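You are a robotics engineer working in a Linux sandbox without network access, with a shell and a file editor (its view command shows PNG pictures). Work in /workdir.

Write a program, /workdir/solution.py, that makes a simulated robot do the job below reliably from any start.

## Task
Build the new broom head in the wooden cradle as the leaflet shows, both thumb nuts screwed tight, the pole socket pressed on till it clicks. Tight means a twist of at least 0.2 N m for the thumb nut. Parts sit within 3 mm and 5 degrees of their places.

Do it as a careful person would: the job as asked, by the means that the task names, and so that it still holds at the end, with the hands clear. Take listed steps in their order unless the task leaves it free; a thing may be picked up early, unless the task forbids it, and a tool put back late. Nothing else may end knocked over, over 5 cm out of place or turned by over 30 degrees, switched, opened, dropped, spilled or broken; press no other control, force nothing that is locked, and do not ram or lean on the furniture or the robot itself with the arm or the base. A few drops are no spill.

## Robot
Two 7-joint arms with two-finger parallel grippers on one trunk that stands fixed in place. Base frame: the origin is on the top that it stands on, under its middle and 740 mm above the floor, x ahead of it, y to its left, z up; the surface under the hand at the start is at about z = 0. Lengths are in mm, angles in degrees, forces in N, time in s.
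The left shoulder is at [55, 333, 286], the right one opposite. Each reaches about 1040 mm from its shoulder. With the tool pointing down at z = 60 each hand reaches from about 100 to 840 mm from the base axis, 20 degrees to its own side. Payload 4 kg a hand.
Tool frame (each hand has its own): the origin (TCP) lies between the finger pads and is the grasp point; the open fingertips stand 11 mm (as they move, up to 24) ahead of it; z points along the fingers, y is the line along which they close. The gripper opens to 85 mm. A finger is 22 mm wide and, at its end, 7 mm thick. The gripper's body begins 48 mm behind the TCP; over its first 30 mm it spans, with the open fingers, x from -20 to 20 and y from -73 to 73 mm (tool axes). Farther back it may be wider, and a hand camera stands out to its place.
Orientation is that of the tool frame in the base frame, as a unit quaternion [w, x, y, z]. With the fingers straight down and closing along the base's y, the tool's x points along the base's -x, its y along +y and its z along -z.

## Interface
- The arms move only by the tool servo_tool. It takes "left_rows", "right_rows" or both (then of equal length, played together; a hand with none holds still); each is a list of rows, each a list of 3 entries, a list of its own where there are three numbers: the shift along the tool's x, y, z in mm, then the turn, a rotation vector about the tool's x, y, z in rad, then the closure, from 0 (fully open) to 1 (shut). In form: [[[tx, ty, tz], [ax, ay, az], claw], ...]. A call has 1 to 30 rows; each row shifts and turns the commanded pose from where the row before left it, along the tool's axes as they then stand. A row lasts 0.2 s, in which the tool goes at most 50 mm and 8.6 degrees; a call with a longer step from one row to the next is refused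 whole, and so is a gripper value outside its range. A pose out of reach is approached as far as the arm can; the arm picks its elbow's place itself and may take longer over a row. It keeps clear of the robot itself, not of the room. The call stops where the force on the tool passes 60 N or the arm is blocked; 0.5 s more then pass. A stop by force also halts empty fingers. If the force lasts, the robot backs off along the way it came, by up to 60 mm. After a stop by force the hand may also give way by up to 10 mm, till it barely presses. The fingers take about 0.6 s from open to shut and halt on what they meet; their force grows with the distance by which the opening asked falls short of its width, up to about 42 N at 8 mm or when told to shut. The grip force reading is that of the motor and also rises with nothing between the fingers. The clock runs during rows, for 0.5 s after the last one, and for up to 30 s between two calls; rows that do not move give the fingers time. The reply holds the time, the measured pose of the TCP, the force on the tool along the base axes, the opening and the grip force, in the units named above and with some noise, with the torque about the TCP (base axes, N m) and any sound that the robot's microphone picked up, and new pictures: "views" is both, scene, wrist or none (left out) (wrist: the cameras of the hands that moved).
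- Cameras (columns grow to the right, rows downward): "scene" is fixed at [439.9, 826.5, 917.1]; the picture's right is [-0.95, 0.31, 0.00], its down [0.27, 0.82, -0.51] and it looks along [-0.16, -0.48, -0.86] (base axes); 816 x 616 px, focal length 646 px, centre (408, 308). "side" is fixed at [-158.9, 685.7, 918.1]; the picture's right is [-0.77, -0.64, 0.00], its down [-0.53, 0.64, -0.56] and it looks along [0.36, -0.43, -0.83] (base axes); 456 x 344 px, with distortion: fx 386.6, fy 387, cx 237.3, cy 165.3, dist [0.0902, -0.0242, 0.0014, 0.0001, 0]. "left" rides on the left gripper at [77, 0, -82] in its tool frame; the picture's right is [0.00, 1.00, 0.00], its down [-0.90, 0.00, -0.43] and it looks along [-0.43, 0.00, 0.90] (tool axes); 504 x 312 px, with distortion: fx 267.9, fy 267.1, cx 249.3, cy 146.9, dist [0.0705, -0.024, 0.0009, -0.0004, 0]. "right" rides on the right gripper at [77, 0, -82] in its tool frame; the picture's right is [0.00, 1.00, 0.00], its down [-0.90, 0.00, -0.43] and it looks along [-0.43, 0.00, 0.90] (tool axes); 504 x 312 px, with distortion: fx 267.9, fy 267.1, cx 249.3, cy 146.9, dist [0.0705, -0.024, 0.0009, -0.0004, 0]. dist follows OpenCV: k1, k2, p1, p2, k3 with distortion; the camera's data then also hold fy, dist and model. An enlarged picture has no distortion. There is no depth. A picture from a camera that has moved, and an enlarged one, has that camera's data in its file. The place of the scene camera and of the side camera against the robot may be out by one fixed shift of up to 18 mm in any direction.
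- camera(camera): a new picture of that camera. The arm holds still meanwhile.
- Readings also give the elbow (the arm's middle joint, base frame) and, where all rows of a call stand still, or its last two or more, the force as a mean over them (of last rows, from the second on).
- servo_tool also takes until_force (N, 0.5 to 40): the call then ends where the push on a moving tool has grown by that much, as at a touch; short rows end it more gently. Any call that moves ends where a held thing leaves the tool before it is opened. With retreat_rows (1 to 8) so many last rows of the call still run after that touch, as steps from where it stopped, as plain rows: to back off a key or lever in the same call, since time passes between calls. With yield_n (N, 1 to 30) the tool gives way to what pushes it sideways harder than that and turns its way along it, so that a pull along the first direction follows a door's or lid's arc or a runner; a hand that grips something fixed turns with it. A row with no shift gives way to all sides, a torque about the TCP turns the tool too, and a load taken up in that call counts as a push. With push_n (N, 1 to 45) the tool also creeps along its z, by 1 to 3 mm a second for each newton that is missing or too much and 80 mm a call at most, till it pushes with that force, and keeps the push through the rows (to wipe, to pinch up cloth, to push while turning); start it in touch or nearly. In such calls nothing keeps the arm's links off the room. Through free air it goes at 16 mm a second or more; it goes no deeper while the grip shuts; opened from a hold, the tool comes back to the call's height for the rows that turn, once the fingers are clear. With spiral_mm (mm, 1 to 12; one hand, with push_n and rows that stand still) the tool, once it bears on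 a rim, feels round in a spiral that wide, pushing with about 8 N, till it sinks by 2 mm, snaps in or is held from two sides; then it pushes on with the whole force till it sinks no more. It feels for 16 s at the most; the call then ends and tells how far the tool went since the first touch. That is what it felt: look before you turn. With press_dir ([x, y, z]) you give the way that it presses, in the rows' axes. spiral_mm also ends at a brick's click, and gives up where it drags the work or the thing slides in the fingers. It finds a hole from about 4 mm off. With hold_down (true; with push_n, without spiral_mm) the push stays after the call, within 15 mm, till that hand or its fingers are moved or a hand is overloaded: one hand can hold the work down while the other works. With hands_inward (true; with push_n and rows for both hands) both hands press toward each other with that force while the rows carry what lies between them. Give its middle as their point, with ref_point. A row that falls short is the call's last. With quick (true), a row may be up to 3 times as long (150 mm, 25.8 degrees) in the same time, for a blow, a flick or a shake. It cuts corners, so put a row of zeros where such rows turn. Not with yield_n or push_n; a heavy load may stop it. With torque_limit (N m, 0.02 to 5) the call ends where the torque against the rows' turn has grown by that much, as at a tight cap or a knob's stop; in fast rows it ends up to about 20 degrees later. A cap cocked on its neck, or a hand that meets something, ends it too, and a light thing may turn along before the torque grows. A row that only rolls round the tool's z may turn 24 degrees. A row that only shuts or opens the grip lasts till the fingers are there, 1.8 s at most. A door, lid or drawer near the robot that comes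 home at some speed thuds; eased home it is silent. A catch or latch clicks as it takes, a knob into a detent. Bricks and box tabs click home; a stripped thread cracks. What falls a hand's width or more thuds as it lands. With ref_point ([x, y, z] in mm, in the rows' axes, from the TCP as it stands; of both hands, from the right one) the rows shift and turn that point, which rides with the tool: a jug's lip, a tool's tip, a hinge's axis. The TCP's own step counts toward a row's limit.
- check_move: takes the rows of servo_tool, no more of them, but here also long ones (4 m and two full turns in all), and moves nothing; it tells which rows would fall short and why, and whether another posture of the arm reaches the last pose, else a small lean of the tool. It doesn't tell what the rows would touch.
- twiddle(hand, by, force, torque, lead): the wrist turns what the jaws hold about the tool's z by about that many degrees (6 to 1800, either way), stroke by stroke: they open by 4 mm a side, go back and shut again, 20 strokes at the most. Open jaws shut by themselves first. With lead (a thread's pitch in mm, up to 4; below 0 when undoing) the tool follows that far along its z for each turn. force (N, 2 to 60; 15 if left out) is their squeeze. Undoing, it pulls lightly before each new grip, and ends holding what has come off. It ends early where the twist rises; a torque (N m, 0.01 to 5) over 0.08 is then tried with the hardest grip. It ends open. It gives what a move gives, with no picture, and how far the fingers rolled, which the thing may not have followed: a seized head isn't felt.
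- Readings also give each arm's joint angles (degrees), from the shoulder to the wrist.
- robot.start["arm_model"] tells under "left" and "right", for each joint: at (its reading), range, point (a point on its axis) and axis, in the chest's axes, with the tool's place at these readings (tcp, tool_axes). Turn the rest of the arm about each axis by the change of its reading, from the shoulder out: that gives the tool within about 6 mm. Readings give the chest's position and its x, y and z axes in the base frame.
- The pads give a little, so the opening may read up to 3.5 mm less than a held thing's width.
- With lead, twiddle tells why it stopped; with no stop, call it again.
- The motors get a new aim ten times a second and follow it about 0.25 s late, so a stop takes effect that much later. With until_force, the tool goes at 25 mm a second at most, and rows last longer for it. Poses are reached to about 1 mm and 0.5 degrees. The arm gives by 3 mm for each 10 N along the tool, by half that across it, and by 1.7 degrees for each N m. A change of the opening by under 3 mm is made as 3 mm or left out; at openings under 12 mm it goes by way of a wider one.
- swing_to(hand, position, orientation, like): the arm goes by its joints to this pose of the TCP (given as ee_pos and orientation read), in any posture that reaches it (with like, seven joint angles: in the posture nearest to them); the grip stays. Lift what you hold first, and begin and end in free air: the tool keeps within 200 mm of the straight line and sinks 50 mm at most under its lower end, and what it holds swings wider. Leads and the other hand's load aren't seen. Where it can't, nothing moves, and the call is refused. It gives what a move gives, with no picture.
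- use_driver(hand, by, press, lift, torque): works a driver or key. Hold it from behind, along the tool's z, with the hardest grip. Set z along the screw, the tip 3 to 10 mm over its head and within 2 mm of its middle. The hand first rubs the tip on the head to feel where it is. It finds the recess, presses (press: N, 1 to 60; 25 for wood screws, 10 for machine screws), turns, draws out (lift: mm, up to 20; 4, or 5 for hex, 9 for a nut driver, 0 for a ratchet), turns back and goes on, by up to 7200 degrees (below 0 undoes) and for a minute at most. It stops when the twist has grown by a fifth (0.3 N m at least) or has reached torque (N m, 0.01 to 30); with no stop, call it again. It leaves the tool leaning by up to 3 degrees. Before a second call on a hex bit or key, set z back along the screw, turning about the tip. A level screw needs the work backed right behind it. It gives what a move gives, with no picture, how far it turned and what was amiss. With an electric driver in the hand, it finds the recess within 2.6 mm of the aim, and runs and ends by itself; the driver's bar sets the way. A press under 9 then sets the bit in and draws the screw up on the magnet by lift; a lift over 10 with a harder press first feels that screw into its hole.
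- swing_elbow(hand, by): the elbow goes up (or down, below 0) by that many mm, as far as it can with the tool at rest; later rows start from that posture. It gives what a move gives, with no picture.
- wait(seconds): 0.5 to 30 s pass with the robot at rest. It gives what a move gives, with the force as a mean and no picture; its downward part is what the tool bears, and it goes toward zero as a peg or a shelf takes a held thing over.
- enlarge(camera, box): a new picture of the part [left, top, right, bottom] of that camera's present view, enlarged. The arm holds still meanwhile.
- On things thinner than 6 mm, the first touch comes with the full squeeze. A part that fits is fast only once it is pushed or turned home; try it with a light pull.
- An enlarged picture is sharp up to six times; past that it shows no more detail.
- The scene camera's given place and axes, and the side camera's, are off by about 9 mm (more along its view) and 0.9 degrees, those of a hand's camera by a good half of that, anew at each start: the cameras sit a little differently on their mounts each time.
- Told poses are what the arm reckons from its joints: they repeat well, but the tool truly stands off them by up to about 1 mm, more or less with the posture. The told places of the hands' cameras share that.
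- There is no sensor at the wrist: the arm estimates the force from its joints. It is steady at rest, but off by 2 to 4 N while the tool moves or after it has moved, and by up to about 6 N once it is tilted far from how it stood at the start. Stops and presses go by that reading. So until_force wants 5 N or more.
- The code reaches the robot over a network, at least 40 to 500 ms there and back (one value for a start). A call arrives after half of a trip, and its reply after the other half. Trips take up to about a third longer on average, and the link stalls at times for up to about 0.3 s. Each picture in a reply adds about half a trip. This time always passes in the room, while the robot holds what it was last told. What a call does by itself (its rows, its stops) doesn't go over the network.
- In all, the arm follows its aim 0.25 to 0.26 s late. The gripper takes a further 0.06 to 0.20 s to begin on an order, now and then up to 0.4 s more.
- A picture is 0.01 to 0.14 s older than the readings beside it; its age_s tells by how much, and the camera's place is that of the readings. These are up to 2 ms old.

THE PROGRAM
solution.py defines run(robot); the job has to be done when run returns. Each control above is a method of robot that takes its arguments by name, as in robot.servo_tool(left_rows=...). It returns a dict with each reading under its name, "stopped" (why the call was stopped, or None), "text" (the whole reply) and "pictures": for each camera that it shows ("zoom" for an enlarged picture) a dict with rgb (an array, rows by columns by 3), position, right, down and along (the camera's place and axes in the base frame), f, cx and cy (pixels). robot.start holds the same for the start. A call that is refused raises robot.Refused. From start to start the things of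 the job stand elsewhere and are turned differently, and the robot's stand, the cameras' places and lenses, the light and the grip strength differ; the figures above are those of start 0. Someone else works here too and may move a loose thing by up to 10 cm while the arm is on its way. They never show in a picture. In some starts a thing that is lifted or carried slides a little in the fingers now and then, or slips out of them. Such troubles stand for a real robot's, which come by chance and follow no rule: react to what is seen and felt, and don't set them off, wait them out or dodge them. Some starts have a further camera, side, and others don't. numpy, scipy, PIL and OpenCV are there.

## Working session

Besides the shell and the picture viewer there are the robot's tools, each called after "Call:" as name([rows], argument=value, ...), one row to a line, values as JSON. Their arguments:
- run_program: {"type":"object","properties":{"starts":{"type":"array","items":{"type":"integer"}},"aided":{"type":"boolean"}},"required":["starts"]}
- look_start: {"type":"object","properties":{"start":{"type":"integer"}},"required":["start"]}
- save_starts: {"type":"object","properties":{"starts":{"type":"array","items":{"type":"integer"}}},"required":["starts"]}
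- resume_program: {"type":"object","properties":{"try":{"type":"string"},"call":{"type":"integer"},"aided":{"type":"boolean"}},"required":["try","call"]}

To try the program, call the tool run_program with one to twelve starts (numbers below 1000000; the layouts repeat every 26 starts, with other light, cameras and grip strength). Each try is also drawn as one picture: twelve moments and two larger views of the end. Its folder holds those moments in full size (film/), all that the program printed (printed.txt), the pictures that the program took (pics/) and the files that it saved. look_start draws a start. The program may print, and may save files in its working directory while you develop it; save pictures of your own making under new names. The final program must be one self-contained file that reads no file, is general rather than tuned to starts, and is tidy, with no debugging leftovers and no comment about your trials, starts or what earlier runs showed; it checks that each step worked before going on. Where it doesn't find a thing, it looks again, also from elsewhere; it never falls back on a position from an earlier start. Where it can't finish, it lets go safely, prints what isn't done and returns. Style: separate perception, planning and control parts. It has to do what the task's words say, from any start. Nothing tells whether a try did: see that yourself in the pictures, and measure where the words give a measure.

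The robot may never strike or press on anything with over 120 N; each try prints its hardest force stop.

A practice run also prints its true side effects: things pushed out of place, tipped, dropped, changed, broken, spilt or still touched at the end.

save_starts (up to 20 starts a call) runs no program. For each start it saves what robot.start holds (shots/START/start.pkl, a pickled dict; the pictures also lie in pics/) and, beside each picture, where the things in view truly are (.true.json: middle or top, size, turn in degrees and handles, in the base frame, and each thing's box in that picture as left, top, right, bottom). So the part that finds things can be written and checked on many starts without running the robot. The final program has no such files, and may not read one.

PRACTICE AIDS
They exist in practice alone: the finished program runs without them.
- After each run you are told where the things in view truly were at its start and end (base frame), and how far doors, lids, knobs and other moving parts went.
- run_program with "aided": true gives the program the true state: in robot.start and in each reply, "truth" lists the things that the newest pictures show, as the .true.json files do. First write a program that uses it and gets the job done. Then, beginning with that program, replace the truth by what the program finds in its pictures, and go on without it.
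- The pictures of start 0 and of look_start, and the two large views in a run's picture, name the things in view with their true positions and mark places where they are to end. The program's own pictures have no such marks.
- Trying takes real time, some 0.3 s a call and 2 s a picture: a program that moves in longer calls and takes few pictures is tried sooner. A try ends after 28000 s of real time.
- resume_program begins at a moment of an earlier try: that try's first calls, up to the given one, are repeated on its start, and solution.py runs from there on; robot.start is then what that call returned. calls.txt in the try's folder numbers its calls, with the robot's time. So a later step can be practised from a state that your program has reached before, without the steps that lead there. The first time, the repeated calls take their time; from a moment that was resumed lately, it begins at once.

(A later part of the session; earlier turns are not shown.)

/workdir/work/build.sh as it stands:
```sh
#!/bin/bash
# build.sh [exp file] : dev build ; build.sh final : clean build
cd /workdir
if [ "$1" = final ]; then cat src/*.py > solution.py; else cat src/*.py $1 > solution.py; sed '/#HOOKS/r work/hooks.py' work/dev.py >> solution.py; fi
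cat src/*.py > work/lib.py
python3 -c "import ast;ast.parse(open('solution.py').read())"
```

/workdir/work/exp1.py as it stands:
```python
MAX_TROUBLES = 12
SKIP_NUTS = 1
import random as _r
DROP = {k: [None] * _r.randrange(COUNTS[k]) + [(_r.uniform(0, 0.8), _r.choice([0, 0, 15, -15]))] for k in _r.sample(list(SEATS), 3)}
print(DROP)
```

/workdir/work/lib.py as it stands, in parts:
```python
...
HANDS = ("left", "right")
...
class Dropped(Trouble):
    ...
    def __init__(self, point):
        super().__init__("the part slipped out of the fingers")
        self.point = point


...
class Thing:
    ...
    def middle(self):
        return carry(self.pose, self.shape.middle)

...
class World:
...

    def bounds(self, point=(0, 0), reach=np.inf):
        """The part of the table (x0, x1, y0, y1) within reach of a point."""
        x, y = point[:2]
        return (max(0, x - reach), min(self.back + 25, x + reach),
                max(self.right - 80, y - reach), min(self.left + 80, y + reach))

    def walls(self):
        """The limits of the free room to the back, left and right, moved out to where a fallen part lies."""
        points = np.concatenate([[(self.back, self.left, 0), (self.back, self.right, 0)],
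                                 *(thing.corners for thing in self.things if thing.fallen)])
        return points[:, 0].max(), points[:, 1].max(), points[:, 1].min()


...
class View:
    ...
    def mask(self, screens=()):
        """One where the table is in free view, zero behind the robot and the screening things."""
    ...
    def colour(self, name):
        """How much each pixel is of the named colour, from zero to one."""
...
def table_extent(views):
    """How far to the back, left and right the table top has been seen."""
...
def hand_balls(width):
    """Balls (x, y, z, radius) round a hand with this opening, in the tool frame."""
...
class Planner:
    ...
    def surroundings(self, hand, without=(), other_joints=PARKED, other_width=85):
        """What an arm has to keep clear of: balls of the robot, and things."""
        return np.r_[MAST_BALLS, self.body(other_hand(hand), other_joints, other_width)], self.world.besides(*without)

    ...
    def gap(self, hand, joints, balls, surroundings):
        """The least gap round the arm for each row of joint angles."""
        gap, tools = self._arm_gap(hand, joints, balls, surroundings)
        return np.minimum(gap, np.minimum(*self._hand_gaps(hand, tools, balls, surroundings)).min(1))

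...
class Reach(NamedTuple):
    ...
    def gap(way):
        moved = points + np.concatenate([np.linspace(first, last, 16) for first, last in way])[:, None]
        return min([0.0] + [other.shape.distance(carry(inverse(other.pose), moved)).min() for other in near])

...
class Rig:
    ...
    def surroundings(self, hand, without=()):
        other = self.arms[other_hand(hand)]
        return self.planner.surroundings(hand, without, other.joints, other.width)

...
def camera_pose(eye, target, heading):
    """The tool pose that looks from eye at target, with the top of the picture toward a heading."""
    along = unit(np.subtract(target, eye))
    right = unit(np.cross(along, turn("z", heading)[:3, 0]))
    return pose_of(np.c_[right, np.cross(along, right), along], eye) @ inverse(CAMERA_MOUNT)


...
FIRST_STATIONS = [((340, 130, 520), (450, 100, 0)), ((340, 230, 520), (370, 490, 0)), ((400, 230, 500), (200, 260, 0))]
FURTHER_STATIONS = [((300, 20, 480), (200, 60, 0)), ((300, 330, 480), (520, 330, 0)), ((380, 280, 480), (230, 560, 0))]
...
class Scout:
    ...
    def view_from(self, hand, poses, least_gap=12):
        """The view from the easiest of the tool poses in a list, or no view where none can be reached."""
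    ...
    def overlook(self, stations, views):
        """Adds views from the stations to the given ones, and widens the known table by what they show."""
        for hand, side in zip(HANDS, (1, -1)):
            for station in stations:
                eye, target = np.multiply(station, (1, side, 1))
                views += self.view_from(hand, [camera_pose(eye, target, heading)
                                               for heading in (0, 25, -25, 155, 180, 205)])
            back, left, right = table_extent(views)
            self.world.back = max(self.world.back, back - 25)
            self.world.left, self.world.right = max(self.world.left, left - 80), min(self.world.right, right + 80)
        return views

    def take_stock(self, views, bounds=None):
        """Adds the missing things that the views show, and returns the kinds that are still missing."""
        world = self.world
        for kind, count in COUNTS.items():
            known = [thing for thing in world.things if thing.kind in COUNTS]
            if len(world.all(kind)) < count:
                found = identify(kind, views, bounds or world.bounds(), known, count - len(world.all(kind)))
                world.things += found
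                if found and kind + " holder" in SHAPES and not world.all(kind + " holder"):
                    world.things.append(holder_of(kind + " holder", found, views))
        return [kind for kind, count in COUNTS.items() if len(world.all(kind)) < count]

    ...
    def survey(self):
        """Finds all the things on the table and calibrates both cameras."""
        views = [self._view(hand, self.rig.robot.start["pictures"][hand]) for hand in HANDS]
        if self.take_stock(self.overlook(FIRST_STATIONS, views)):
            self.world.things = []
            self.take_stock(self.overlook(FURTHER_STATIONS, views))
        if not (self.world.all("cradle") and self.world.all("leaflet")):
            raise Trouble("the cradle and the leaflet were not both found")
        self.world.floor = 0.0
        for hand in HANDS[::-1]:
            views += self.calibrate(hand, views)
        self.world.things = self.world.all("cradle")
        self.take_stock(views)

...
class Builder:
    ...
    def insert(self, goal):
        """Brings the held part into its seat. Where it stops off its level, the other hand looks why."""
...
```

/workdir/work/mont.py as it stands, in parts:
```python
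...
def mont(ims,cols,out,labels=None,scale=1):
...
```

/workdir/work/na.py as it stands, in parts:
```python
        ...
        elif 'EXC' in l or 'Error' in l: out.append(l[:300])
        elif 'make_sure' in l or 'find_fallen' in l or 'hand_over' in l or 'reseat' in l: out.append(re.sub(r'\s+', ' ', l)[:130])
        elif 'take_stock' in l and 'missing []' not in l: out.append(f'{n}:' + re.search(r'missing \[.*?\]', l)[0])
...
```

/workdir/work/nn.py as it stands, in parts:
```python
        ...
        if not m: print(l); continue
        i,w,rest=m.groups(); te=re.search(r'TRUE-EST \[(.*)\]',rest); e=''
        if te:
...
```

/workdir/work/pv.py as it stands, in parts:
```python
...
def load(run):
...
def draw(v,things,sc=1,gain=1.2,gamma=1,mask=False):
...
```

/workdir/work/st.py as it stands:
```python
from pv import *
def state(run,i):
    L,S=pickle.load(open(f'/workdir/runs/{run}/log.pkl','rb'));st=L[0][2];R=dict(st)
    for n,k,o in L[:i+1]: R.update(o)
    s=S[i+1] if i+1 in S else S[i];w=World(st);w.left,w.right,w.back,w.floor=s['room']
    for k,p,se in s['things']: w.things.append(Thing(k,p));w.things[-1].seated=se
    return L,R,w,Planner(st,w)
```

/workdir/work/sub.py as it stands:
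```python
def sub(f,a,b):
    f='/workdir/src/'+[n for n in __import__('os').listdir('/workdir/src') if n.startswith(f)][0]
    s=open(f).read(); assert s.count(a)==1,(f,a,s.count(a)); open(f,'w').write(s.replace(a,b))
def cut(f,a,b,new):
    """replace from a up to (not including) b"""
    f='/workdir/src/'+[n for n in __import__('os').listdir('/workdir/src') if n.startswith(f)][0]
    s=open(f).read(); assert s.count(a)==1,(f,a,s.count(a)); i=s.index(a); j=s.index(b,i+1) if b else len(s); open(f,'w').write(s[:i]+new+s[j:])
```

Call:
run_program(starts=[260,265,267,269,272,274], aided=true)

```text
start 260: the program ran to its end; ended at 1291 s after 665 calls; force stops 0; side effects: none; picture: runs/030_start260/film.png
truly, at the start (base frame, mm): slotted frame middle [406.0, 201.0, 25.0], turned -87.0 degrees; bristle block middle [168.0, 611.0, 50.0], turned -108.0 degrees; bristle block middle [221.0, 594.0, 50.0], turned -108.0 degrees; bristle block middle [137.0, 516.0, 50.0], turned -108.0 degrees; bristle block middle [191.0, 499.0, 50.0], turned -108.0 degrees; squeegee strip middle [419.0, 609.0, 50.0], turned -89.0 degrees; head cover middle [173.0, 79.0, 23.0], turned -32.0 degrees; thumb nut middle [522.0, -14.0, 8.0], turned 11.0 degrees; thumb nut middle [451.0, -60.0, 8.0], turned -166.0 degrees; pole socket middle [531.0, 53.0, 15.0], turned -27.0 degrees; bristle holder middle [179.0, 555.0, 18.0], turned -108.0 degrees; leaflet middle [619.0, 311.0, 133.0], turned -89.0 degrees; refill carton middle [660.0, -130.0, 60.0], turned -96.0 degrees; strip holder middle [418.0, 609.0, 15.0], turned -89.0 degrees
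truly, at the end (base frame, mm): slotted frame middle [300.0, 309.0, 99.0], turned -90.0 degrees; bristle block middle [317.0, 355.0, 64.0], turned -91.0 degrees; bristle block middle [284.0, 355.0, 64.0], turned -90.0 degrees; bristle block middle [317.0, 263.0, 64.0], turned -90.0 degrees; squeegee strip middle [300.0, 309.0, 64.0], turned -90.0 degrees; head cover middle [301.0, 308.0, 109.0], turned -90.0 degrees; thumb nut middle [300.0, 207.0, 126.0], turned 11.0 degrees; thumb nut middle [300.0, 411.0, 126.0], turned -76.0 degrees; pole socket middle [301.0, 308.0, 145.0], turned -40.0 degrees
{'frame': [(0.7232035759344201, 0)], 'strip': [(0.5377253641666807, 0)], 'socket': [(0.7136368483853208, 0)]}
The broom head is built.

start 265: the program crashed; ended at 1851 s after 980 calls; force stops 0; side effects: head nut0 on the floor; picture: runs/030_start265/film.png
truly, at the start (base frame, mm): slotted frame middle [422.0, -2.0, 25.0], turned -73.0 degrees; bristle block middle [201.0, 273.0, 50.0], turned -101.0 degrees; bristle block middle [256.0, 262.0, 50.0], turned -101.0 degrees; bristle block middle [183.0, 174.0, 50.0], turned -101.0 degrees; bristle block middle [238.0, 164.0, 50.0], turned -101.0 degrees; squeegee strip middle [443.0, 258.0, 50.0], turned -86.0 degrees; head cover middle [224.0, -371.0, 23.0], turned 133.0 degrees; thumb nut middle [399.0, -258.0, 8.0], turned -50.0 degrees; thumb nut middle [404.0, -205.0, 8.0], turned 65.0 degrees; pole socket middle [487.0, -494.0, 15.0], turned -176.0 degrees; leaflet middle [604.0, -90.0, 133.0], turned -92.0 degrees; strip holder middle [442.0, 258.0, 15.0], turned -86.0 degrees; bristle holder middle [219.0, 218.0, 18.0], turned -101.0 degrees; refill carton middle [660.0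, -530.0, 60.0], turned -96.0 degrees
truly, at the end (base frame, mm): slotted frame middle [299.0, -91.0, 99.0], turned 90.0 degrees; bristle block middle [316.0, -46.0, 64.0], turned -90.0 degrees; bristle block middle [283.0, -45.0, 64.0], turned -90.0 degrees; bristle block middle [282.0, -137.0, 64.0], turned -90.0 degrees; bristle block middle [316.0, -138.0, 64.0], turned -90.0 degrees; squeegee strip middle [299.0, -91.0, 64.0], turned -90.0 degrees; head cover middle [299.0, -91.0, 109.0], turned 89.0 degrees; thumb nut middle [-27.0, -841.0, -727.0], turned -170.0 degrees; thumb nut middle [299.0, -193.0, 126.0], turned 66.0 degrees; pole socket middle [486.0, -482.0, 15.0], turned 99.0 degrees; strip holder middle [442.0, 258.0, 15.0], turned -86.0 degrees; bristle holder middle [219.0, 218.0, 18.0], turned -101.0 degrees
{'block': [None, (0.5186734604491733, -15)], 'nut': [(0.5885026373364396, 0)], 'frame': [(0.05020518389648761, 15)]}
too many troubles

start 267: the program ran to its end; ended at 1081 s after 575 calls; force stops 0; side effects: none; picture: runs/030_start267/film.png
truly, at the start (base frame, mm): slotted frame middle [417.0, -57.0, 25.0], turned -83.0 degrees; bristle block middle [223.0, 256.0, 50.0], turned -73.0 degrees; bristle block middle [277.0, 272.0, 50.0], turned -73.0 degrees; bristle block middle [253.0, 160.0, 50.0], turned -73.0 degrees; bristle block middle [306.0, 177.0, 50.0], turned -73.0 degrees; squeegee strip middle [421.0, 267.0, 50.0], turned -91.0 degrees; head cover middle [318.0, -392.0, 23.0], turned -1.0 degrees; thumb nut middle [534.0, -331.0, 8.0], turned -78.0 degrees; thumb nut middle [427.0, -286.0, 8.0], turned -48.0 degrees; pole socket middle [341.0, -293.0, 15.0], turned -113.0 degrees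; leaflet middle [612.0, -53.0, 133.0], turned -91.0 degrees; strip holder middle [420.0, 267.0, 15.0], turned -91.0 degrees; bristle holder middle [265.0, 216.0, 18.0], turned -73.0 degrees
truly, at the end (base frame, mm): slotted frame middle [301.0, -91.0, 99.0], turned -90.0 degrees; bristle block middle [285.0, -45.0, 64.0], turned 90.0 degrees; bristle block middle [318.0, -45.0, 64.0], turned -90.0 degrees; bristle block middle [285.0, -136.0, 64.0], turned -90.0 degrees; bristle block middle [318.0, -137.0, 64.0], turned -89.0 degrees; squeegee strip middle [301.0, -90.0, 64.0], turned 90.0 degrees; head cover middle [302.0, -91.0, 109.0], turned 90.0 degrees; thumb nut middle [301.0, -193.0, 126.0], turned -78.0 degrees; thumb nut middle [301.0, 11.0, 126.0], turned -115.0 degrees; pole socket middle [302.0, -91.0, 145.0], turned 169.0 degrees
{'block': [None, None, (0.5991133208271597, 0)], 'socket': [(0.7026379876656762, 0)], 'nut': [(0.04951209597182498, 0)]}
The broom head is built.

start 269: the program crashed; ended at 611 s after 345 calls; force stops 0; side effects: none; picture: runs/030_start269/film.png
truly, at the start (base frame, mm): slotted frame middle [423.0, 103.0, 25.0], turned 84.0 degrees; bristle block middle [156.0, 536.0, 50.0], turned -95.0 degrees; bristle block middle [212.0, 531.0, 50.0], turned -95.0 degrees; bristle block middle [148.0, 436.0, 50.0], turned -95.0 degrees; bristle block middle [203.0, 432.0, 50.0], turned -95.0 degrees; squeegee strip middle [395.0, 519.0, 50.0], turned -126.0 degrees; head cover middle [124.0, 24.0, 23.0], turned -73.0 degrees; thumb nut middle [181.0, 248.0, 8.0], turned 64.0 degrees; thumb nut middle [377.0, -87.0, 8.0], turned -65.0 degrees; pole socket middle [234.0, 118.0, 15.0], turned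 75.0 degrees; leaflet middle [624.0, 210.0, 133.0], turned -90.0 degrees; bristle holder middle [180.0, 484.0, 18.0], turned -95.0 degrees; strip holder middle [395.0, 520.0, 15.0], turned -126.0 degrees
truly, at the end (base frame, mm): slotted frame middle [300.0, 210.0, 99.0], turned 90.0 degrees; bristle block middle [156.0, 536.0, 50.0], turned -95.0 degrees; bristle block middle [212.0, 531.0, 50.0], turned -95.0 degrees; bristle block middle [148.0, 436.0, 50.0], turned -95.0 degrees; bristle block middle [203.0, 432.0, 50.0], turned -95.0 degrees; squeegee strip middle [371.0, 361.0, 11.0], turned 158.0 degrees; head cover middle [124.0, 24.0, 23.0], turned -73.0 degrees; thumb nut middle [181.0, 248.0, 8.0], turned 64.0 degrees; thumb nut middle [377.0, -87.0, 8.0], turned -65.0 degrees; pole socket middle [234.0, 118.0, 15.0], turned 75.0 degrees; strip holder middle [395.0, 519.0, 15.0], turned -126.0 degrees; bristle holder middle [180.0, 484.0, 18.0], turned -95.0 degrees; leaflet middle [624.0, 210.0, 133.0], turned -90.0 degrees
{'strip': [(0.38018224903872, 15)], 'cover': [(0.020809949547380403, 0)], 'frame': [(0.2619705645942398, 0)]}
Stopped because no strip was found that a hand can take. Not done: strip, block, block, block, block, cover, nut, nut, socket.
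too many troubles

start 272: the program crashed; ended at 1821 s after 936 calls; force stops 5, the hardest at 101 N; side effects: none; picture: runs/030_start272/film.png
truly, at the start (base frame, mm): slotted frame middle [449.0, -102.0, 25.0], turned 95.0 degrees; bristle block middle [182.0, 191.0, 50.0], turned -122.0 degrees; bristle block middle [230.0, 161.0, 50.0], turned -122.0 degrees; bristle block middle [129.0, 106.0, 50.0], turned -122.0 degrees; bristle block middle [177.0, 76.0, 50.0], turned -122.0 degrees; squeegee strip middle [438.0, 156.0, 50.0], turned -106.0 degrees; head cover middle [410.0, -429.0, 23.0], turned 115.0 degrees; thumb nut middle [218.0, -104.0, 8.0], turned 104.0 degrees; thumb nut middle [487.0, -262.0, 8.0], turned -43.0 degrees; pole socket middle [360.0, -261.0, 15.0], turned -142.0 degrees; leaflet middle [627.0, -22.0, 133.0], turned -91.0 degrees; strip holder middle [437.0, 157.0, 15.0], turned -106.0 degrees; refill carton middle [660.0, -480.0, 60.0], turned -96.0 degrees
truly, at the end (base frame, mm): slotted frame middle [300.0, -41.0, 99.0], turned 90.0 degrees; bristle block middle [284.0, -88.0, 64.0], turned -89.0 degrees; bristle block middle [316.0, 5.0, 64.0], turned -90.0 degrees; bristle block middle [316.0, -87.0, 64.0], turned -90.0 degrees; bristle block middle [283.0, 5.0, 64.0], turned -90.0 degrees; squeegee strip middle [300.0, -41.0, 64.0], turned -90.0 degrees; head cover middle [300.0, -42.0, 109.0], turned -90.0 degrees; thumb nut middle [300.0, 61.0, 126.0], turned 136.0 degrees; thumb nut middle [342.0, -8.0, 20.0], turned -166.0 degrees; pole socket middle [356.0, -259.0, 15.0], turned 128.0 degrees; leaflet middle [630.0, -21.0, 133.0], turned -90.0 degrees; refill carton middle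 [660.0, -480.0, 60.0], turned -96.0 degrees
{'nut': [(0.6104868132805953, 0)], 'cover': [(0.45134897965650267, 15)], 'strip': [(0.559241624329293, 0)]}
too many troubles

start 274: the program ran to its end; ended at 729 s after 264 calls; force stops 0; side effects: none; picture: runs/030_start274/film.png
truly, at the start (base frame, mm): slotted frame middle [395.0, -84.0, 25.0], turned -88.0 degrees; bristle block middle [154.0, 181.0, 50.0], turned -92.0 degrees; bristle block middle [210.0, 179.0, 50.0], turned -92.0 degrees; bristle block middle [150.0, 81.0, 50.0], turned -92.0 degrees; bristle block middle [206.0, 79.0, 50.0], turned -92.0 degrees; squeegee strip middle [350.0, 177.0, 50.0], turned -72.0 degrees; head cover middle [230.0, -453.0, 23.0], turned 17.0 degrees; thumb nut middle [212.0, -218.0, 8.0], turned -6.0 degrees; thumb nut middle [424.0, -326.0, 8.0], turned 159.0 degrees; pole socket middle [384.0, -243.0, 15.0], turned 176.0 degrees; leaflet middle [613.0, -17.0, 133.0], turned -90.0 degrees; strip holder middle [349.0, 176.0, 15.0], turned -72.0 degrees; refill carton middle [660.0, -530.0, 60.0], turned -96.0 degrees
truly, at the end (base frame, mm): slotted frame middle [375.0, -82.0, 25.0], turned -89.0 degrees; bristle block middle [154.0, 181.0, 50.0], turned -92.0 degrees; bristle block middle [210.0, 179.0, 50.0], turned -92.0 degrees; bristle block middle [150.0, 81.0, 50.0], turned -92.0 degrees; bristle block middle [206.0, 79.0, 50.0], turned -92.0 degrees; squeegee strip middle [350.0, 177.0, 50.0], turned -72.0 degrees; head cover middle [230.0, -453.0, 23.0], turned 17.0 degrees; thumb nut middle [212.0, -218.0, 8.0], turned -6.0 degrees; thumb nut middle [424.0, -326.0, 8.0], turned 159.0 degrees; pole socket middle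 [384.0, -243.0, 15.0], turned 176.0 degrees
{'block': [None, (0.43088433399030723, 15)], 'frame': [(0.11087504915888013, 0)], 'nut': [None, (0.0075397873700540075, 0)]}
Stopped because no frame was found that a hand can take. Not done: frame, strip, block, block, block, block, cover, nut, nut, socket.
```

```bash
cd /workdir; python3 work/na.py 030 | sed 's/TRUE-EST/E/g; s/make_sure/ms/g; s/find_fallen/ff/g; s/the part slipped out of the fingers/slip/g' | cut -c1-3800
```

```text
== 030_start260 {'frame': [(0.7232035759344201, 0)], 'strip': [(0.5377253641666807, 0)], 'socket': [(0.7136368483853208, 0)]}
The broom head is built.
   [57] DROPPED at [332.9 221.2 172.1] | 57:T  slip | [72] ms [374.4 280.3 31.5] -> 0.82 [374.4 280.3 31.5] E [ 0.6 -0.3 -1.5] tilt 13/13 | [72] ff frame True | [72] plan seat left 2.1 w56 0s | 107:heard: thud | [108] DROPPED at [392.2 417.5 272.1] | 108:T  slip | [132] ms [449.3 387.1 24. ] -> 0.79 [439.4 384.7 3.7] E [0.6 0.3 0.3] tilt 88/88 | [132] ff strip True | [132] plan other hand left 12.9 w31.4 3s | 154:wa strip l True sup 0.83 | [164] hand_over right w 4.0 t 379 | 173:wa strip r True sup 0.83 | [185] hand_over left w 8.8 t 431 | 202:wa strip l True sup 0.81 | 242:wa block l True sup 0.62 | 282:wa block l True sup 0.64 | 313:td15 | 326:wa block l True sup 0.60 | 471:heard: thud | [472] DROPPED at [ 453.9 -112.7  174.7] | 472:T  slip | [494] ms [476.5 -96.6 13.8] -> 0.85 [477.5 -97.1 14.7] E [ 0.5 -0.9 0.3] tilt 93/93 | [494] ff socket True | [494] plan seat left 9.9 w30 0s | 510:T  slip | [534] ms [406. 116.7 14.7] -> 0.85 [405.6 117.7 15.3] E [ 0.4 -0.7 -0.3] tilt 93/93 | [534] ff socket True | [534] plan seat left 11.4 w30 1s | 548:heard: thud | 548:T  slip | [572] ms [422.6 240. 14.7] -> 0.86 [422.1 238.8 15. ] E [ 0.9 0.2 -0. ] tilt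 93/93 | [572] ff socket True | 576:inspect socket 0.56 | [612] ms [ 400. -161.5 13.4] -> 0.89 [ 400.1 -162.9 15. ] E [-0.1 -0.1 -0. ] tilt 93/93 | [612] ff socket True | [612] plan seat left 9.7 w30 0s | 658:f0.7
== 030_start265 {'block': [None, (0.5186734604491733, -15)], 'nut': [(0.5885026373364396, 0)], 'frame': [(0.05020518389648761, 15)]}
too many troubles
   52:heard: thud | [53] DROPPED at [416.6  -6.5 231.1] | 53:T  slip | [67] ms [431.2 2.6 16.6] -> 0.63 [431. 2.2 16.2] E [ 0. -0.2 -0.2] tilt 125/125 | [67] ff frame True | [67] plan other hand left 12.3 w11.8 3s | 80:ref | 91:wa frame l True sup 0.84 | [101] hand_over right w 56.0 t 265 | 191:heard: thud | [192] DROPPED at [325.3  61.  350.1] | 192:T  slip | [217] ms [299.4 142.4 23. ] -> 0.67 [304.9 134.7 6.3] E [-0.9 -0.7 -0.3] tilt 87/87 | [217] ff block True | [217] plan other hand left 2.7 w67.4 2s | [250] plan other hand left 2.7 w67.4 1s | [278] plan other hand left 3.7 w67.4 1s | 299:wa block l True sup 0.78 | [309] hand_over right w 10.0 t 593 | 368:heard: thud, thud, thud | 369:heard: thud, thud | [369] DROPPED at [ 342.  -226.7  237.1] | 369:T  slip | [389] ms [ 496.1 -473.3 29. ] -> None | [399] ms [313.6 14.7 129.3] -> None | [431] ms [ 275.4 -807.4 6.2] -> None | [431] ms [ 155.9 -810. 7.9] -> None | [439] ms [253.5 630.8 6. ] -> None | [444] ms [344.1 659.9 17.2] -> None | [444] ff nut False | 473:T  no nut was found that a hand can take | 484:missing ['nut'] | 512:inspect nut 0.27 | 512:T  the nut is not where it was | [532] ms [ 500.3 -474.7 26.6] -> None | [541] ms [ 714.5 -399.9 85.2] -> None | [573] ms [300.6 631.1 4.1] -> None | [576] ms [244.2 641.1 10.5] -> None | [582] ms [466.8 662.1 13. ] -> None | [582] ff nut False | 582:T  no nut was found that a hand can take | 597:missing ['nut']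 | 623:T  no nut was found that a hand can take | [637] ms [ 541.4 -805.9 10.8] -> None | [637] ms [ 610.6 -806. 12.5] -> None | [670] ms [299.3 630.1 4.5] -> None | [673] ms [457.3 629.5 6.9] -> None | [673] ms [298.7 676.2 7.6] -> None | [673] ms [248.3 677.6 17.5] -> None | [673] ff nut False | 673:T  no nut was found that a hand can take | 686:missing ['nut'] | 715:inspect nut 0.28 | 715:T  the nut is not where it was | [735] ms [ 500.2 -474. 26.9] -> None | [735] ms [ 760.8 -602. 12.6] -> None | [766] ms [250.4 632.8 2.4] -> None | [773] ms [360. 663.2 13.9] -> None | [776] ms [474.5 655.1 13.5] -> None | [776] ff nut False | 776:T  no nut was found that a hand can take | 791:missing ['nut'] | 820:inspect nut 0.29 | 820:T  the nut is not where it was | [841] ms [ 500.9 -476.4 25. ] -> None | [841] ms [ 759.9 -605.9 10.5] -> None | [872] ms [306.2 632.7 3.5] -> None | [872] ms [107.6 642.3 16.9] -> None | [876] ms [465.1 629.5 7.9] -> None | [879] ms [243.3 630.1 5.1] -> None | [879] ff nut False | 879:T  no nut was found that a hand can take | 893:missing ['nut'] | 919:missing ['nut'] | [928] ms [296.4 -97.8 46.8] -> None | [938] ms [ 542.7 -311.6 15.4] -> None | [969] ms [405.5 629.7 5. ] -> None | [973] ms [254.1 660.9 17.3] -> None | [976] ms [313.5 664. 14.7] -> None | [979] ms [454.5 645.1 12.9] -> None | [979] ff nut False | 979:T  no nut was found that a hand can take
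== 030_start267 {'block': [None, None, (0.5991133208271597, 0)], 'socket': [(0.7026379876656762, 0)], 'nut': [(0.04951209597182498, 0)]}
The broom head is built.
   169:heard: thud | [170] DROPPED at [311.4  83.7 337.9] | 170:T  slip | [196] ms [371.7 309.1 74.2] -> None | [205] ms [357.6 351.1 58.9] -> 0.70 [318.6 422. 6.6] E [ 0.4 0. -0.6] tilt 87/87 | [205] ff block True | [205] plan other hand left 4.5 w67.4 3s | [236] plan other hand left 4.3 w67.4 3s | 250:ref | 258:wa block l True sup 0.78 | [268] hand_over right w 9.9 t 563 | [325] DROPPED at [ 423.9 -279.5   95.3] | 325:T  slip | [347] ms [ 378.6 -327.4 9.3] -> 0.87 [ 378.7 -325.6 8.1] | [347] ff nut True | [347] plan table right 14.4 w26.8 10s | [374] plan table right 14.4 w26.8 10s | [410] ms [ 321.1 -481.8 13.6] -> 0.87 [ 321.1 -482. 13.7] E [-0.1 1. 0.3] tilt 90/90 | [410] ff nut True | [410] plan seat right 12.4 w26.8 1s | 458:ref | 460:ref | 463:heard: thud | [464] DROPPED at [ 449.9 -139.6  241.5] | 464:T  slip | [483] ms [396.9 -77.2 13.5] -> 0.80 [396.6 -76.9 14.9] E [-0.6 -0.1 0.1] tilt 93/93 | [483] ff socket True | [517] ms [ 278.6 -401.2 14.6] -> 0.91 [ 278.1 -401.3 14.6] E [-0.1 0.3 0.4] tilt 93/93 | [517] ff socket True | [517] plan seat left 12.6 w30 0s | 564:f0.2
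== 030_start269 {'strip': [(0.38018224903872, 15)], 'cover': [(0.020809949547380403, 0)], 'frame': [(0.2619705645942398, 0)]}
Stopped because no strip was found that a hand can take. Not done: strip, block, block, bl
   58:heard: thud | [59] DROPPED at [393.6 132.  162. ] | 59:T  slip | [75] ms [391.5 130.8 25.1] -> 0.97 [391.3 130.7 24.7] E [-0.3 0.3 0.3] tilt 0/0 | [75] ff frame True | [75] plan seat left 3.1 w56 0s | 111:heard: thud | [112] DROPPED at [401.  377.9 288.8] | 112:T  slip | [135] ms [370.3 360.7 14.7] -> 0.85 [371.1 361.3 11.4] E [-0.1 -0.3 -0.4] tilt 76/76 | [135] ff strip True | [135] plan seat None inf wNone 0s | 135:T  no strip was found that a hand can take | [156] ms [370.7 360.9 12.7] -> 0.86 [371.1 361.3 11.5] E [-0.1 -0.3 -0.5] tilt 76/76 | [156] ff strip True | [156] plan seat None inf wNone 0s | 156:T  no strip was found that a hand can take | [177] ms [370.8 360.9 12.4] -> 0.85 [371. 361.3 11.5] E [-0. -0.3 -0.5] tilt 76/76 | [177] ff strip True | [177] plan seat None inf wNone 0s | 177:T  no strip was found that a hand can take | [198] ms [370.8 361. 12.1] -> 0.84 [370.9 361.4 11.5] E [ 0.1 -0.4 -0.5] tilt 76/76 | [198] ff strip True | [198] plan seat None inf wNone 0s | 198:T  no strip was found that a hand can take | [219] ms [370.8 360.8 12.6] -> 0.84 [371. 361.2 11.6] E [-0. -0.2 -0.6] tilt 76/76 | [219] ff strip True | [219] plan seat None inf wNone 0s | 219:T  no strip was found that a hand can take | [240] ms [370.6 360.8 12.2] -> 0.85 [371. 361.2 11.6] E [-0. -0.2 -0.6] tilt 76/76 | [240] ff strip True | [240] plan seat None inf wNone 0s | 240:T  no strip was found that a hand can take | [261] ms [370.7 360.6 12.4] -> 0.86 [371.1 361.3 11.4] E [-0.1 -0.3 -0.4] tilt 76/76 | [261] ff strip True | [261] plan seat None inf wNone 0s | 261:T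  no strip was found that a hand can take | [282] ms [370.7 361.1 12.2] -> 0.86 [371.2 361.3 11.6] E [-0.2 -0.3 -0.6] tilt 76/76 | [282] ff strip True | [282] plan seat None inf wNone 0s | 282:T  no strip was found that a hand can take | [303] ms [370.7 360.9 12.6] -> 0.84 [371.2 361.3 11.4] E [-0.2 -0.3 -0.4] tilt 76/76 | [303] ff strip True | [303] plan seat None inf wNone 0s | 303:T  no strip was found that a hand can take | [324] ms [370.6 360.9 12.7] -> 0.87 [371. 361.1 11.4] E [-0. -0.1 -0.4] tilt 76/76 | [324] ff strip True | [324] plan seat None inf wNone 0s | 324:T  no strip was found that a hand can take | [345] ms [370.8 361.1 12.3] -> 0.85 [371.2 361.1 11.5] E [-0.2 -0.1 -0.5] tilt 76/76 | [345] ff strip True | [345] plan seat None inf wNone 0s | 345:T  no strip was found that a hand can take | [345] EXC Traceback (most recent call last):
== 030_start272 {'nut': [(0.6104868132805953, 0)], 'cover': [(0.45134897965650267, 15)], 'strip': [(0.559241624329293, 0)]}
too many troubles
   52:T  slip | [72] ms [ 454.8 -101. 25.2] -> 0.91 [458.8 -89.7 25.7] E [ 0.2 0.7 -0.7] tilt 0/0 | [72] ff frame True | [72] plan seat left 0.0 w56 0s | 110:heard: thud | [111] DROPPED at [377.6  36.2 296.2] | 111:T  slip | [134] ms [371.7 97.6 51.7] -> None | [145] ms [306.4 -32.1 57.4] -> None | [172] ms [ 819.8 -184.4 78.3] -> None | [175] ms [ 742.3 -195.3 93.1] -> None | [175] ms [ 779.6 -159.6 82.8] -> None | [178] ms [ 689. -221.1 91.7] -> None | [178] ff strip False | 178:T  no strip was found that a hand can take | 192:missing ['strip'] | 234:td72 | 245:wa strip l True sup 0.74 | 345:wa block r True sup 0.58 | 397:heard: thud | [398] DROPPED at [ 420.9 -237.   223.8] | 398:T  slip | [422] ms [ 404.9 -220.1 26.7] -> 0.83 [ 407.5 -229.5 29.2] E [ 0.5 0.5 -1.2] tilt 3/3 | [422]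 ff cover True | [422] plan seat right 0.1 w56 0s | 459:T  the fingers did not close on the nut | 489:heard: thud | [490] DROPPED at [384.6 -12.  165.3] | 490:T  slip | [508] ms [341.7 -4.8 20.8] -> None | [518] ms [301.2 77.9 108. ] -> None | [543] ms [ 179.3 -760.7 6.3] -> None | [546] ms [ 439.4 -757.4 5.9] -> None | [546] ff nut False | 577:T  no nut was found that a hand can take | 588:missing ['nut'] | 613:missing ['nut'] | [627] ms [341.9 -9.1 23.3] -> None | [634] ms [ 557.2 -228.2 16.9] -> None | [660] ms [ 158.3 -762. 5.9] -> None | [663] ms [ 437.2 -758.5 4.4] -> None | [663] ms [ 194.6 -787.3 7.7] -> None | [663] ff nut False | 663:T  no nut was found that a hand can take | 678:missing ['nut'] | 703:missing ['nut'] | [717] ms [343.2 -8.2 21.6] -> None | 719:stopped (right hand): the force on the tool passed its limit at 101 N (the readings are fr | 719:T  the right arm was stopped on its way | 732:missing ['nut'] | 757:missing ['nut'] | [771] ms [341.9 -8.9 22.9] -> None | 773:stopped (right hand): the force on the tool passed its limit at 86 N (the readings are fro | 773:T  the right arm was stopped on its way | 786:missing ['nut'] | 811:missing ['nut'] | [825] ms [342.3 -7.5 20.6] -> None | 827:stopped (right hand): the force on the tool passed its limit at 95 N (the readings are fro | 827:T  the right arm was stopped on its way | 840:missing ['nut'] | 865:missing ['nut'] | [879] ms [343.3 -10.9 21.9] -> None | 882:stopped (right hand): the force on the tool passed its limit at 60 N (the readings are fro | 882:T  the right arm was stopped on its way | 895:missing ['nut'] | 920:missing ['nut'] | [934] ms [342.1 -9.4 22.5] -> None | 936:stopped (right hand): the force on the tool passed its limit at 98 N (the readings are fro | 936:T  the right arm was stopped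 on its way
== 030_start274 {'block': [None, (0.43088433399030723, 15)], 'frame': [(0.11087504915888013, 0)], 'nut': [None, (0.0075397873700540075, 0)]}
Stopped because no frame was found that a hand can take. Not done: frame, s
   54:heard: thud | [55] DROPPED at [384.3 -86.5 154.2] | 55:T  slip | [70] ms [382.1 -84.4 27.8] -> 0.85 [383.2 -83.1 24.7] E [ 0.8 -0.9 0.3] tilt 0/0 | [70] ff frame True | [70] plan seat left 10.9 w56 1s | 81:T  the fingers did not close on the frame | [100] ms [380.3 -81.8 25.1] -> 0.85 [374.1 -81.2 24.9] E [ 0.9 -0.8 0.1] tilt 0/0 | [100] ff frame True | [100] plan seat None inf wNone 0s | 100:T  no frame was found that a hand can take | [118] ms [373.9 -81.8 25.5] -> 0.89 [374.4 -81.3 25.1] E [ 0.6 -0.7 -0.1] tilt 0/0 | [118] ff frame True | [118] plan seat None inf wNone 0s | 118:T  no frame was found that a hand can take | [136] ms [374. -81.7 25.4] -> 0.90 [374.3 -81.3 25.3] E [ 0.7 -0.7 -0.3] tilt 0/0 | [136] ff frame True | [136] plan seat None inf wNone 0s | 136:T  no frame was found that a hand can take | [154] ms [374. -81.7 25.6] -> 0.90 [374.2 -81.4 25.1] E [ 0.8 -0.6 -0.1] tilt 0/0 | [154] ff frame True | [154] plan seat None inf wNone 0s | 154:T  no frame was found that a hand can take | [172] ms [374. -81.7 25.1] -> 0.90 [374.2 -81.3 25.3] E [ 0.8 -0.7 -0.3] tilt 0/0 | [172] ff frame True | [172] plan seat None inf wNone 0s | 172:T  no frame was found that a hand can take | [190] ms [374. -81.8 25.2] -> 0.89 [374.3 -81.4 25.3] E [ 0.7 -0.6 -0.3] tilt 0/0 | [190] ff frame True | [190] plan seat None inf wNone 0s | 190:T  no frame was found that a hand can take | [208] ms [374.1 -81.7 25.4] -> 0.92 [374.4 -81.3 25. ] E [ 0.6 -0.7 0. ] tilt 0/0 | [208] ff frame True | [208] plan seat None inf wNone 0s | 208:T  no frame was found that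 a hand can take | [226] ms [373.9 -81.7 25.5] -> 0.86 [374.2 -81.4 25.1] E [ 0.8 -0.6 -0.1] tilt 0/0 | [226] ff frame True | [226] plan seat None inf wNone 0s | 226:T  no frame was found that a hand can take | [244] ms [374. -81.6 25.5] -> 0.89 [374.2 -81.4 25. ] E [ 0.8 -0.6 -0. ] tilt 0/0 | [244] ff frame True | [244] plan seat None inf wNone 0s | 244:T  no frame was found that a hand can take | [262] ms [373.9 -81.7 25.6] -> 0.89 [374.3 -81.4 25.1] E [ 0.7 -0.6 -0.1] tilt 0/0 | [262] ff frame True | [262] plan seat None inf wNone 0s | 262:T  no frame was found that a hand can take | [262] EXC Traceback (most recent call last):
```

```bash
cd /workdir && grep -E '^\[(719|773|827|882|936)\] .*swing' runs/030_start272/notes.txt | cut -c1-200; cat > work/v3.py <<'E'
from st import *
run='030_start272'
L,S=pickle.load(open(f'/workdir/runs/{run}/log.pkl','rb'))
for i in (719,773,827,882,936):
    _,R,w,pl=state(run,i-1); n,k,o=L[i]
    a=np.array(R['right_joint angles']); b=np.array(k['like']); c=np.array(o['right_joint angles'])
    print(i,n,'from',R['right_ee_pos'],'to',np.round(k['position']),'stop',o['right_ee_pos'],'\n  j',a,b,c)
    sur=pl.surroundings('right',[],R['left_joint angles'],85)
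    g=pl.gap('right',np.linspace(a,b,12),hand_balls(85),sur); print('  gaps',g.round(),'at stop',pl.gap('right',c[None],hand_balls(85),sur).round())
print([(t.kind,t.middle.round()) for t in w.things if not t.seated],w.walls())
E
python3 work/v3.py
```

```text
[719]    1413s/2018 swing r [640.0, -306.5, 212.7] w 85.1 j7 -36.3 F[-0.2, 0.7, 1.5] M[-0.15, -0.05, -0.09]  stopped (right hand): the force on the tool passed its limit at 101 N (the readings are fro
[773]    1516s/2148 swing r [702.9, -261.9, 442.0] w 85.1 j7 -31.7 F[-0.4, -1.3, 3.3] M[0.16, 0.23, 0.11]  stopped (right hand): the force on the tool passed its limit at 86 N (the readings are from a
[827]    1618s/2278 swing r [712.6, -320.1, 497.5] w 85.1 j7 -29.3 F[-0.7, 0.7, 1.0] M[-0.08, 0.03, 0.02]  stopped (right hand): the force on the tool passed its limit at 95 N (the readings are from a
[882]    1720s/2412 swing r [658.1, -346.0, 273.0] w 85.1 j7 -40.5 F[-0.6, 0.9, 2.3] M[-0.15, -0.2, -0.04]  stopped (right hand): the force on the tool passed its limit at 60 N (the readings are from 
[936]    1821s/2547 swing r [661.3, -215.0, 303.1] w 85.1 j7 -37.1 F[-1.1, 0.6, 1.5] M[-0.07, -0.15, 0.06]  stopped (right hand): the force on the tool passed its limit at 98 N (the readings are from 
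719 swing_to from [600.5, -342.9, 460.8] to [ 637. -300.  170.] stop [640.0, -306.5, 212.7] 
  j [ -5.1  31.4   4.7  36.1 -12.4 107.2 -43.1] [ -3.33  55.95   0.    45.06 -11.55  94.76 -36.07] [ -2.7  51.7   2.5  45.  -12.7  95.8 -36.3]
  gaps [145. 131. 118. 105.  94.  83.  74.  51.  43.  39.  30.  25.] at stop [35.]
773 swing_to from [692.9, -247.1, 563.6] to [ 637. -301.  170.] stop [702.9, -261.9, 442.0] 
  j [ 25.9  36.   13.6  20.7  23.3  96.8 -23.1] [ -3.37  55.95   0.    45.03 -11.54  94.79 -36.03] [ 18.5  34.5   8.8  39.8  13.7  86.  -31.7]
  gaps [84. 66. 50. 39. 31. 27. 26. 29. 35. 31. 27. 26.] at stop [56.]
827 swing_to from [709.4, -323.3, 540.9] to [ 644. -300.  176.] stop [712.6, -320.1, 497.5] 
  j [ -3.5  30.9   0.2  29.4  -8.6  88.5 -28.5] [ -3.31  57.12   0.    41.46 -11.6   97.14 -36.57] [ -3.   33.4   0.4  31.1  -8.5  89.2 -29.3]
  gaps [70. 57. 47. 40. 35. 32. 31. 33. 37. 38. 34. 27.] at stop [57.]
882 swing_to from [660.2, -360.2, 297.1] to [ 642. -296.  176.] stop [658.1, -346.0, 273.0] 
  j [ -3.7  45.3   0.8  40.2  -2.4  96.7 -41.5] [ -2.95  56.61   0.    42.47 -11.69  96.57 -36.82] [ -3.7  47.1  -0.2  41.4  -3.7  96.1 -40.5]
  gaps [64. 61. 58. 56. 54. 52. 50. 47. 41. 36. 30. 25.] at stop [59.]
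936 swing_to from [601.1, -60.5, 414.2] to [ 674. -323.  226.] stop [661.3, -215.0, 303.1] 
  j [ 23.6  43.7  -3.9  21.6  -1.  109.3 -27.4] [ -3.08  52.94   5.91  39.18 -15.29  95.76 -41.45] [  8.6  42.9   2.5  44.   -7.8  91.3 -37.1]
  gaps [109.  94.  81.  69.  59.  48.  31.  29.  41.  39.  38.  40.] at stop [23.]
[('cradle', array([300., -40.,  41.])), ('leaflet', array([630., -13., 133.])), ('carton', array([ 659., -480.,   60.])), ('strip holder', array([437., 157.,  15.])), ('block holder', array([179., 134.,  18.])), ('socket', array([ 357., -259.,   15.]))] (np.float64(820.0), np.float64(590.0), np.float64(-675.0))
```

View /workdir/runs/030_start272/film.png

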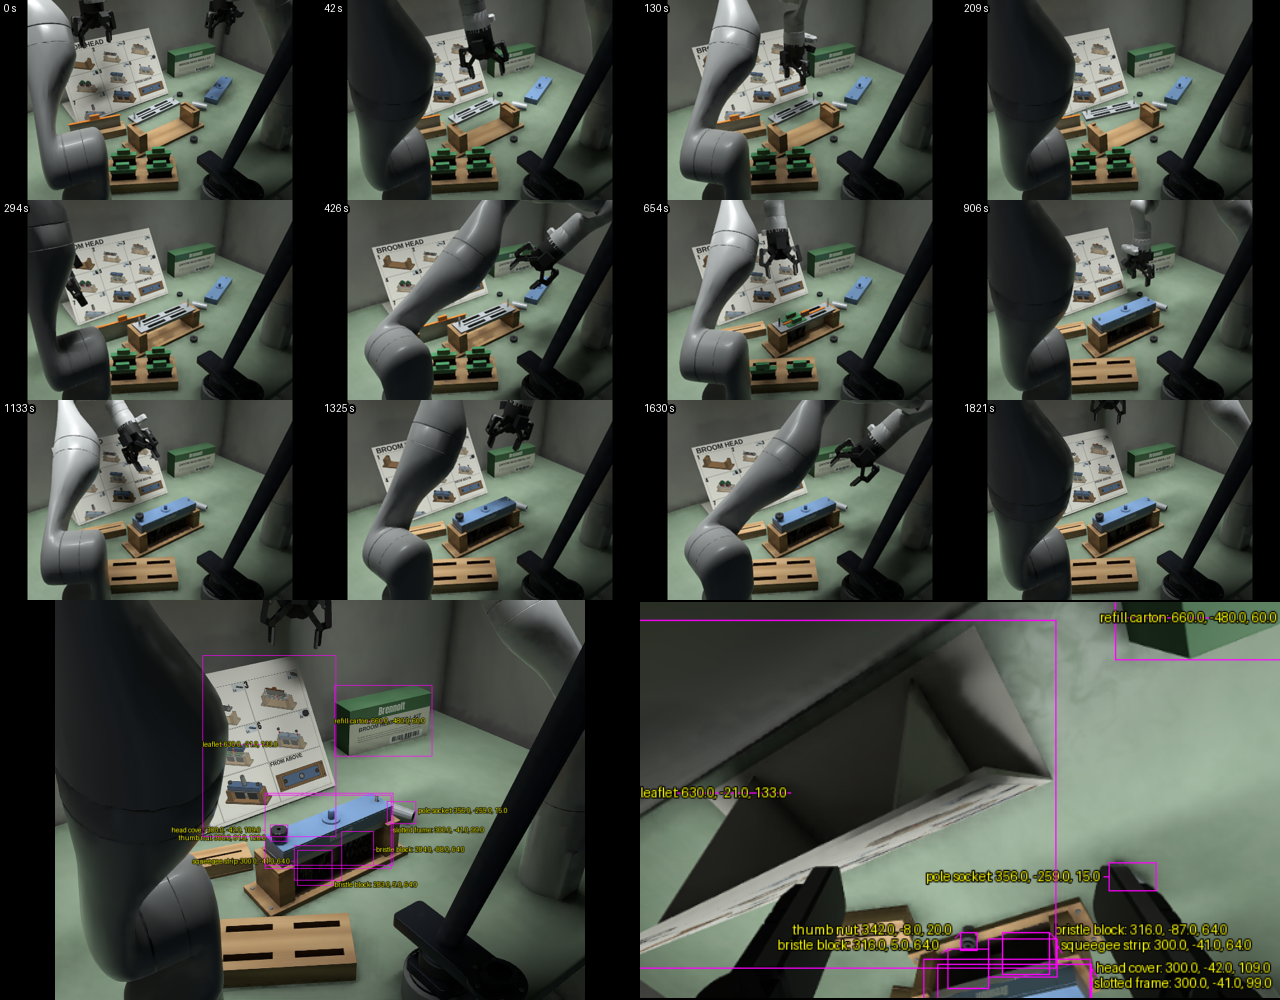

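```bash
cd /workdir && cat > work/v4.py <<'E'
from st import *
for d in sorted(glob.glob('/workdir/runs/030*/log.pkl')):
    L,S=pickle.load(open(d,'rb')); last=None;o=[]
    for i in sorted(S):
        if S[i] and S[i]['room'][:3]!=last: last=S[i]['room'][:3]; o.append((i,[round(x) for x in last]))
    print(d.split('/')[-2],o)
L,views,_=load('030_start272')
ims=[];names=[]
for v in views:
    if 112<v.i<172 and not v.zoom:
        e=table_extent([v])
        if e[0]>770: ims+=[draw(v,[]),np.dstack([(v.colour('bare table')*v.mask()*255).astype(np.uint8)]*3)];names+=[f'{v.i} {e[0]}','']
if ims: mont(ims[:8],4,'/workdir/work/m.png',names[:8],0.7)
print(names)
E
python3 work/v4.py
```

```text
030_start260 [(1, [762, -415, 630]), (9, [940, -415, 715]), (16, [940, -415, 730])]
030_start265 [(1, [415, -415, 630]), (8, [555, -520, 730]), (15, [555, -715, 730]), (412, [555, -720, 730])]
030_start267 [(1, [415, -415, 630]), (8, [530, -565, 710]), (15, [530, -720, 710])]
030_start269 [(1, [882, -415, 630]), (10, [882, -415, 710]), (17, [882, -420, 710])]
030_start272 [(1, [415, -500, 630]), (10, [585, -660, 720]), (17, [585, -675, 720]), (160, [590, -675, 720]), (648, [590, -675, 820])]
030_start274 [(1, [415, -565, 630]), (10, [540, -715, 720]), (17, [540, -725, 720])]
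[]
```

View /workdir/work/m.png

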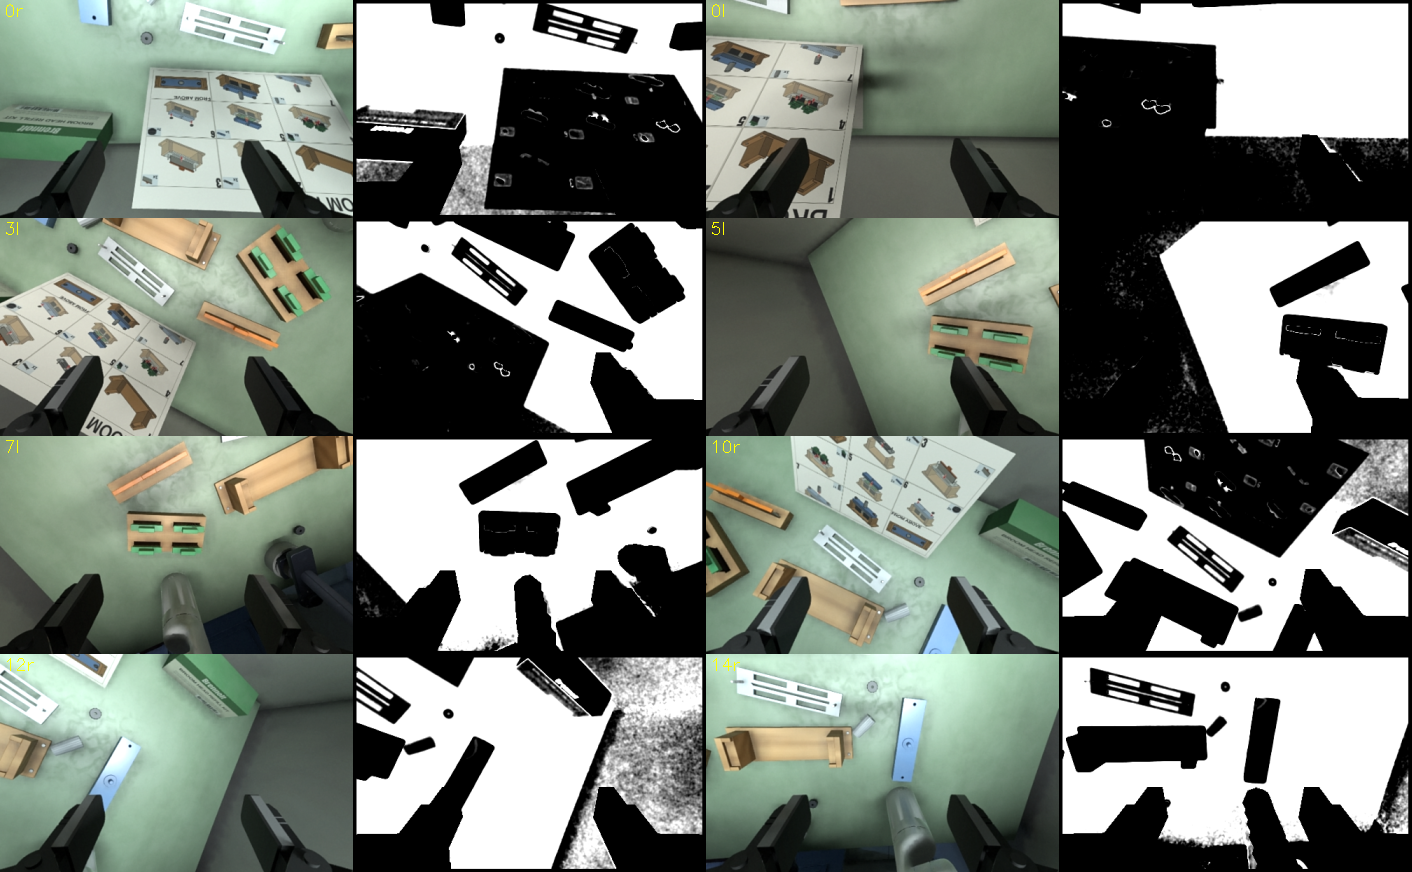

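```bash
cd /workdir && python3 - <<'E'
import sys; sys.path.insert(0,'work')
from sub import *
cut('50', '        """Adds views from the stations to the given ones', "    def take_stock(", '''        """Adds views from the stations to the given ones."""
        for hand, side in zip(HANDS, (1, -1)):
            for station in stations:
                eye, target = np.multiply(station, (1, side, 1))
                views += self.view_from(hand, [camera_pose(eye, target, heading)
                                               for heading in (0, 25, -25, 155, 180, 205)])
        return views

''')
sub('50', """        if self.take_stock(self.overlook(FIRST_STATIONS, views)):
            self.world.things = []
            self.take_stock(self.overlook(FURTHER_STATIONS, views))
""", """        for stations in (FIRST_STATIONS, FURTHER_STATIONS):
            self.world.things = []
            self.world.widen(*table_extent(self.overlook(stations, views)))
            if not self.take_stock(views):
                break
""")
sub('10', """    def bounds(self, point""", """    def widen(self, back, left, right):
        \"\"\"Takes the room to be free, but for a margin, as far as the table has been seen.\"\"\"
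        self.back = max(self.back, back - 25)
        self.left, self.right = max(self.left, left - 80), min(self.right, right + 80)

    def bounds(self, point""")
E
work/build.sh work/exp1.py; python3 - <<'E'
import sys; sys.path.insert(0,'/workdir/work')
from st import *
L,views,_=load('030_start272')
vs=[v for v in views if (498<=v.i<=508) or (618<=v.i<=627 and v.zoom) or 120<=v.i<=134]
mont([cv2.resize(draw(v,[],gamma=0.8),(504,312)) for v in vs],4,'/workdir/work/m.png',[str(v.i) for v in vs],0.75)
for i in (134,192,508): print([(t['name'],t['centre'],t.get('tilt'),t.get('yaw')) for v in views if abs(v.i-i)<8 for t in v.truth if t['name'] in('squeegee strip','thumb nut')][:3])
E
```

```text
[('squeegee strip', [385.0, 78.0, 44.0], 2, -98.0), ('thumb nut', [218.0, -104.0, 8.0], 0, 104.0), ('thumb nut', [487.0, -262.0, 8.0], 0, -43.0)]
[('squeegee strip', [385.0, 78.0, 44.0], 2, -98.0), ('thumb nut', [218.0, -104.0, 8.0], 0, 104.0), ('thumb nut', [487.0, -262.0, 8.0], 0, -43.0)]
[('squeegee strip', [301.0, -41.0, 64.0], 0, -90.0), ('thumb nut', [218.0, -104.0, 8.0], 0, 104.0), ('thumb nut', [342.0, -8.0, 20.0], 180, -166.0)]
```

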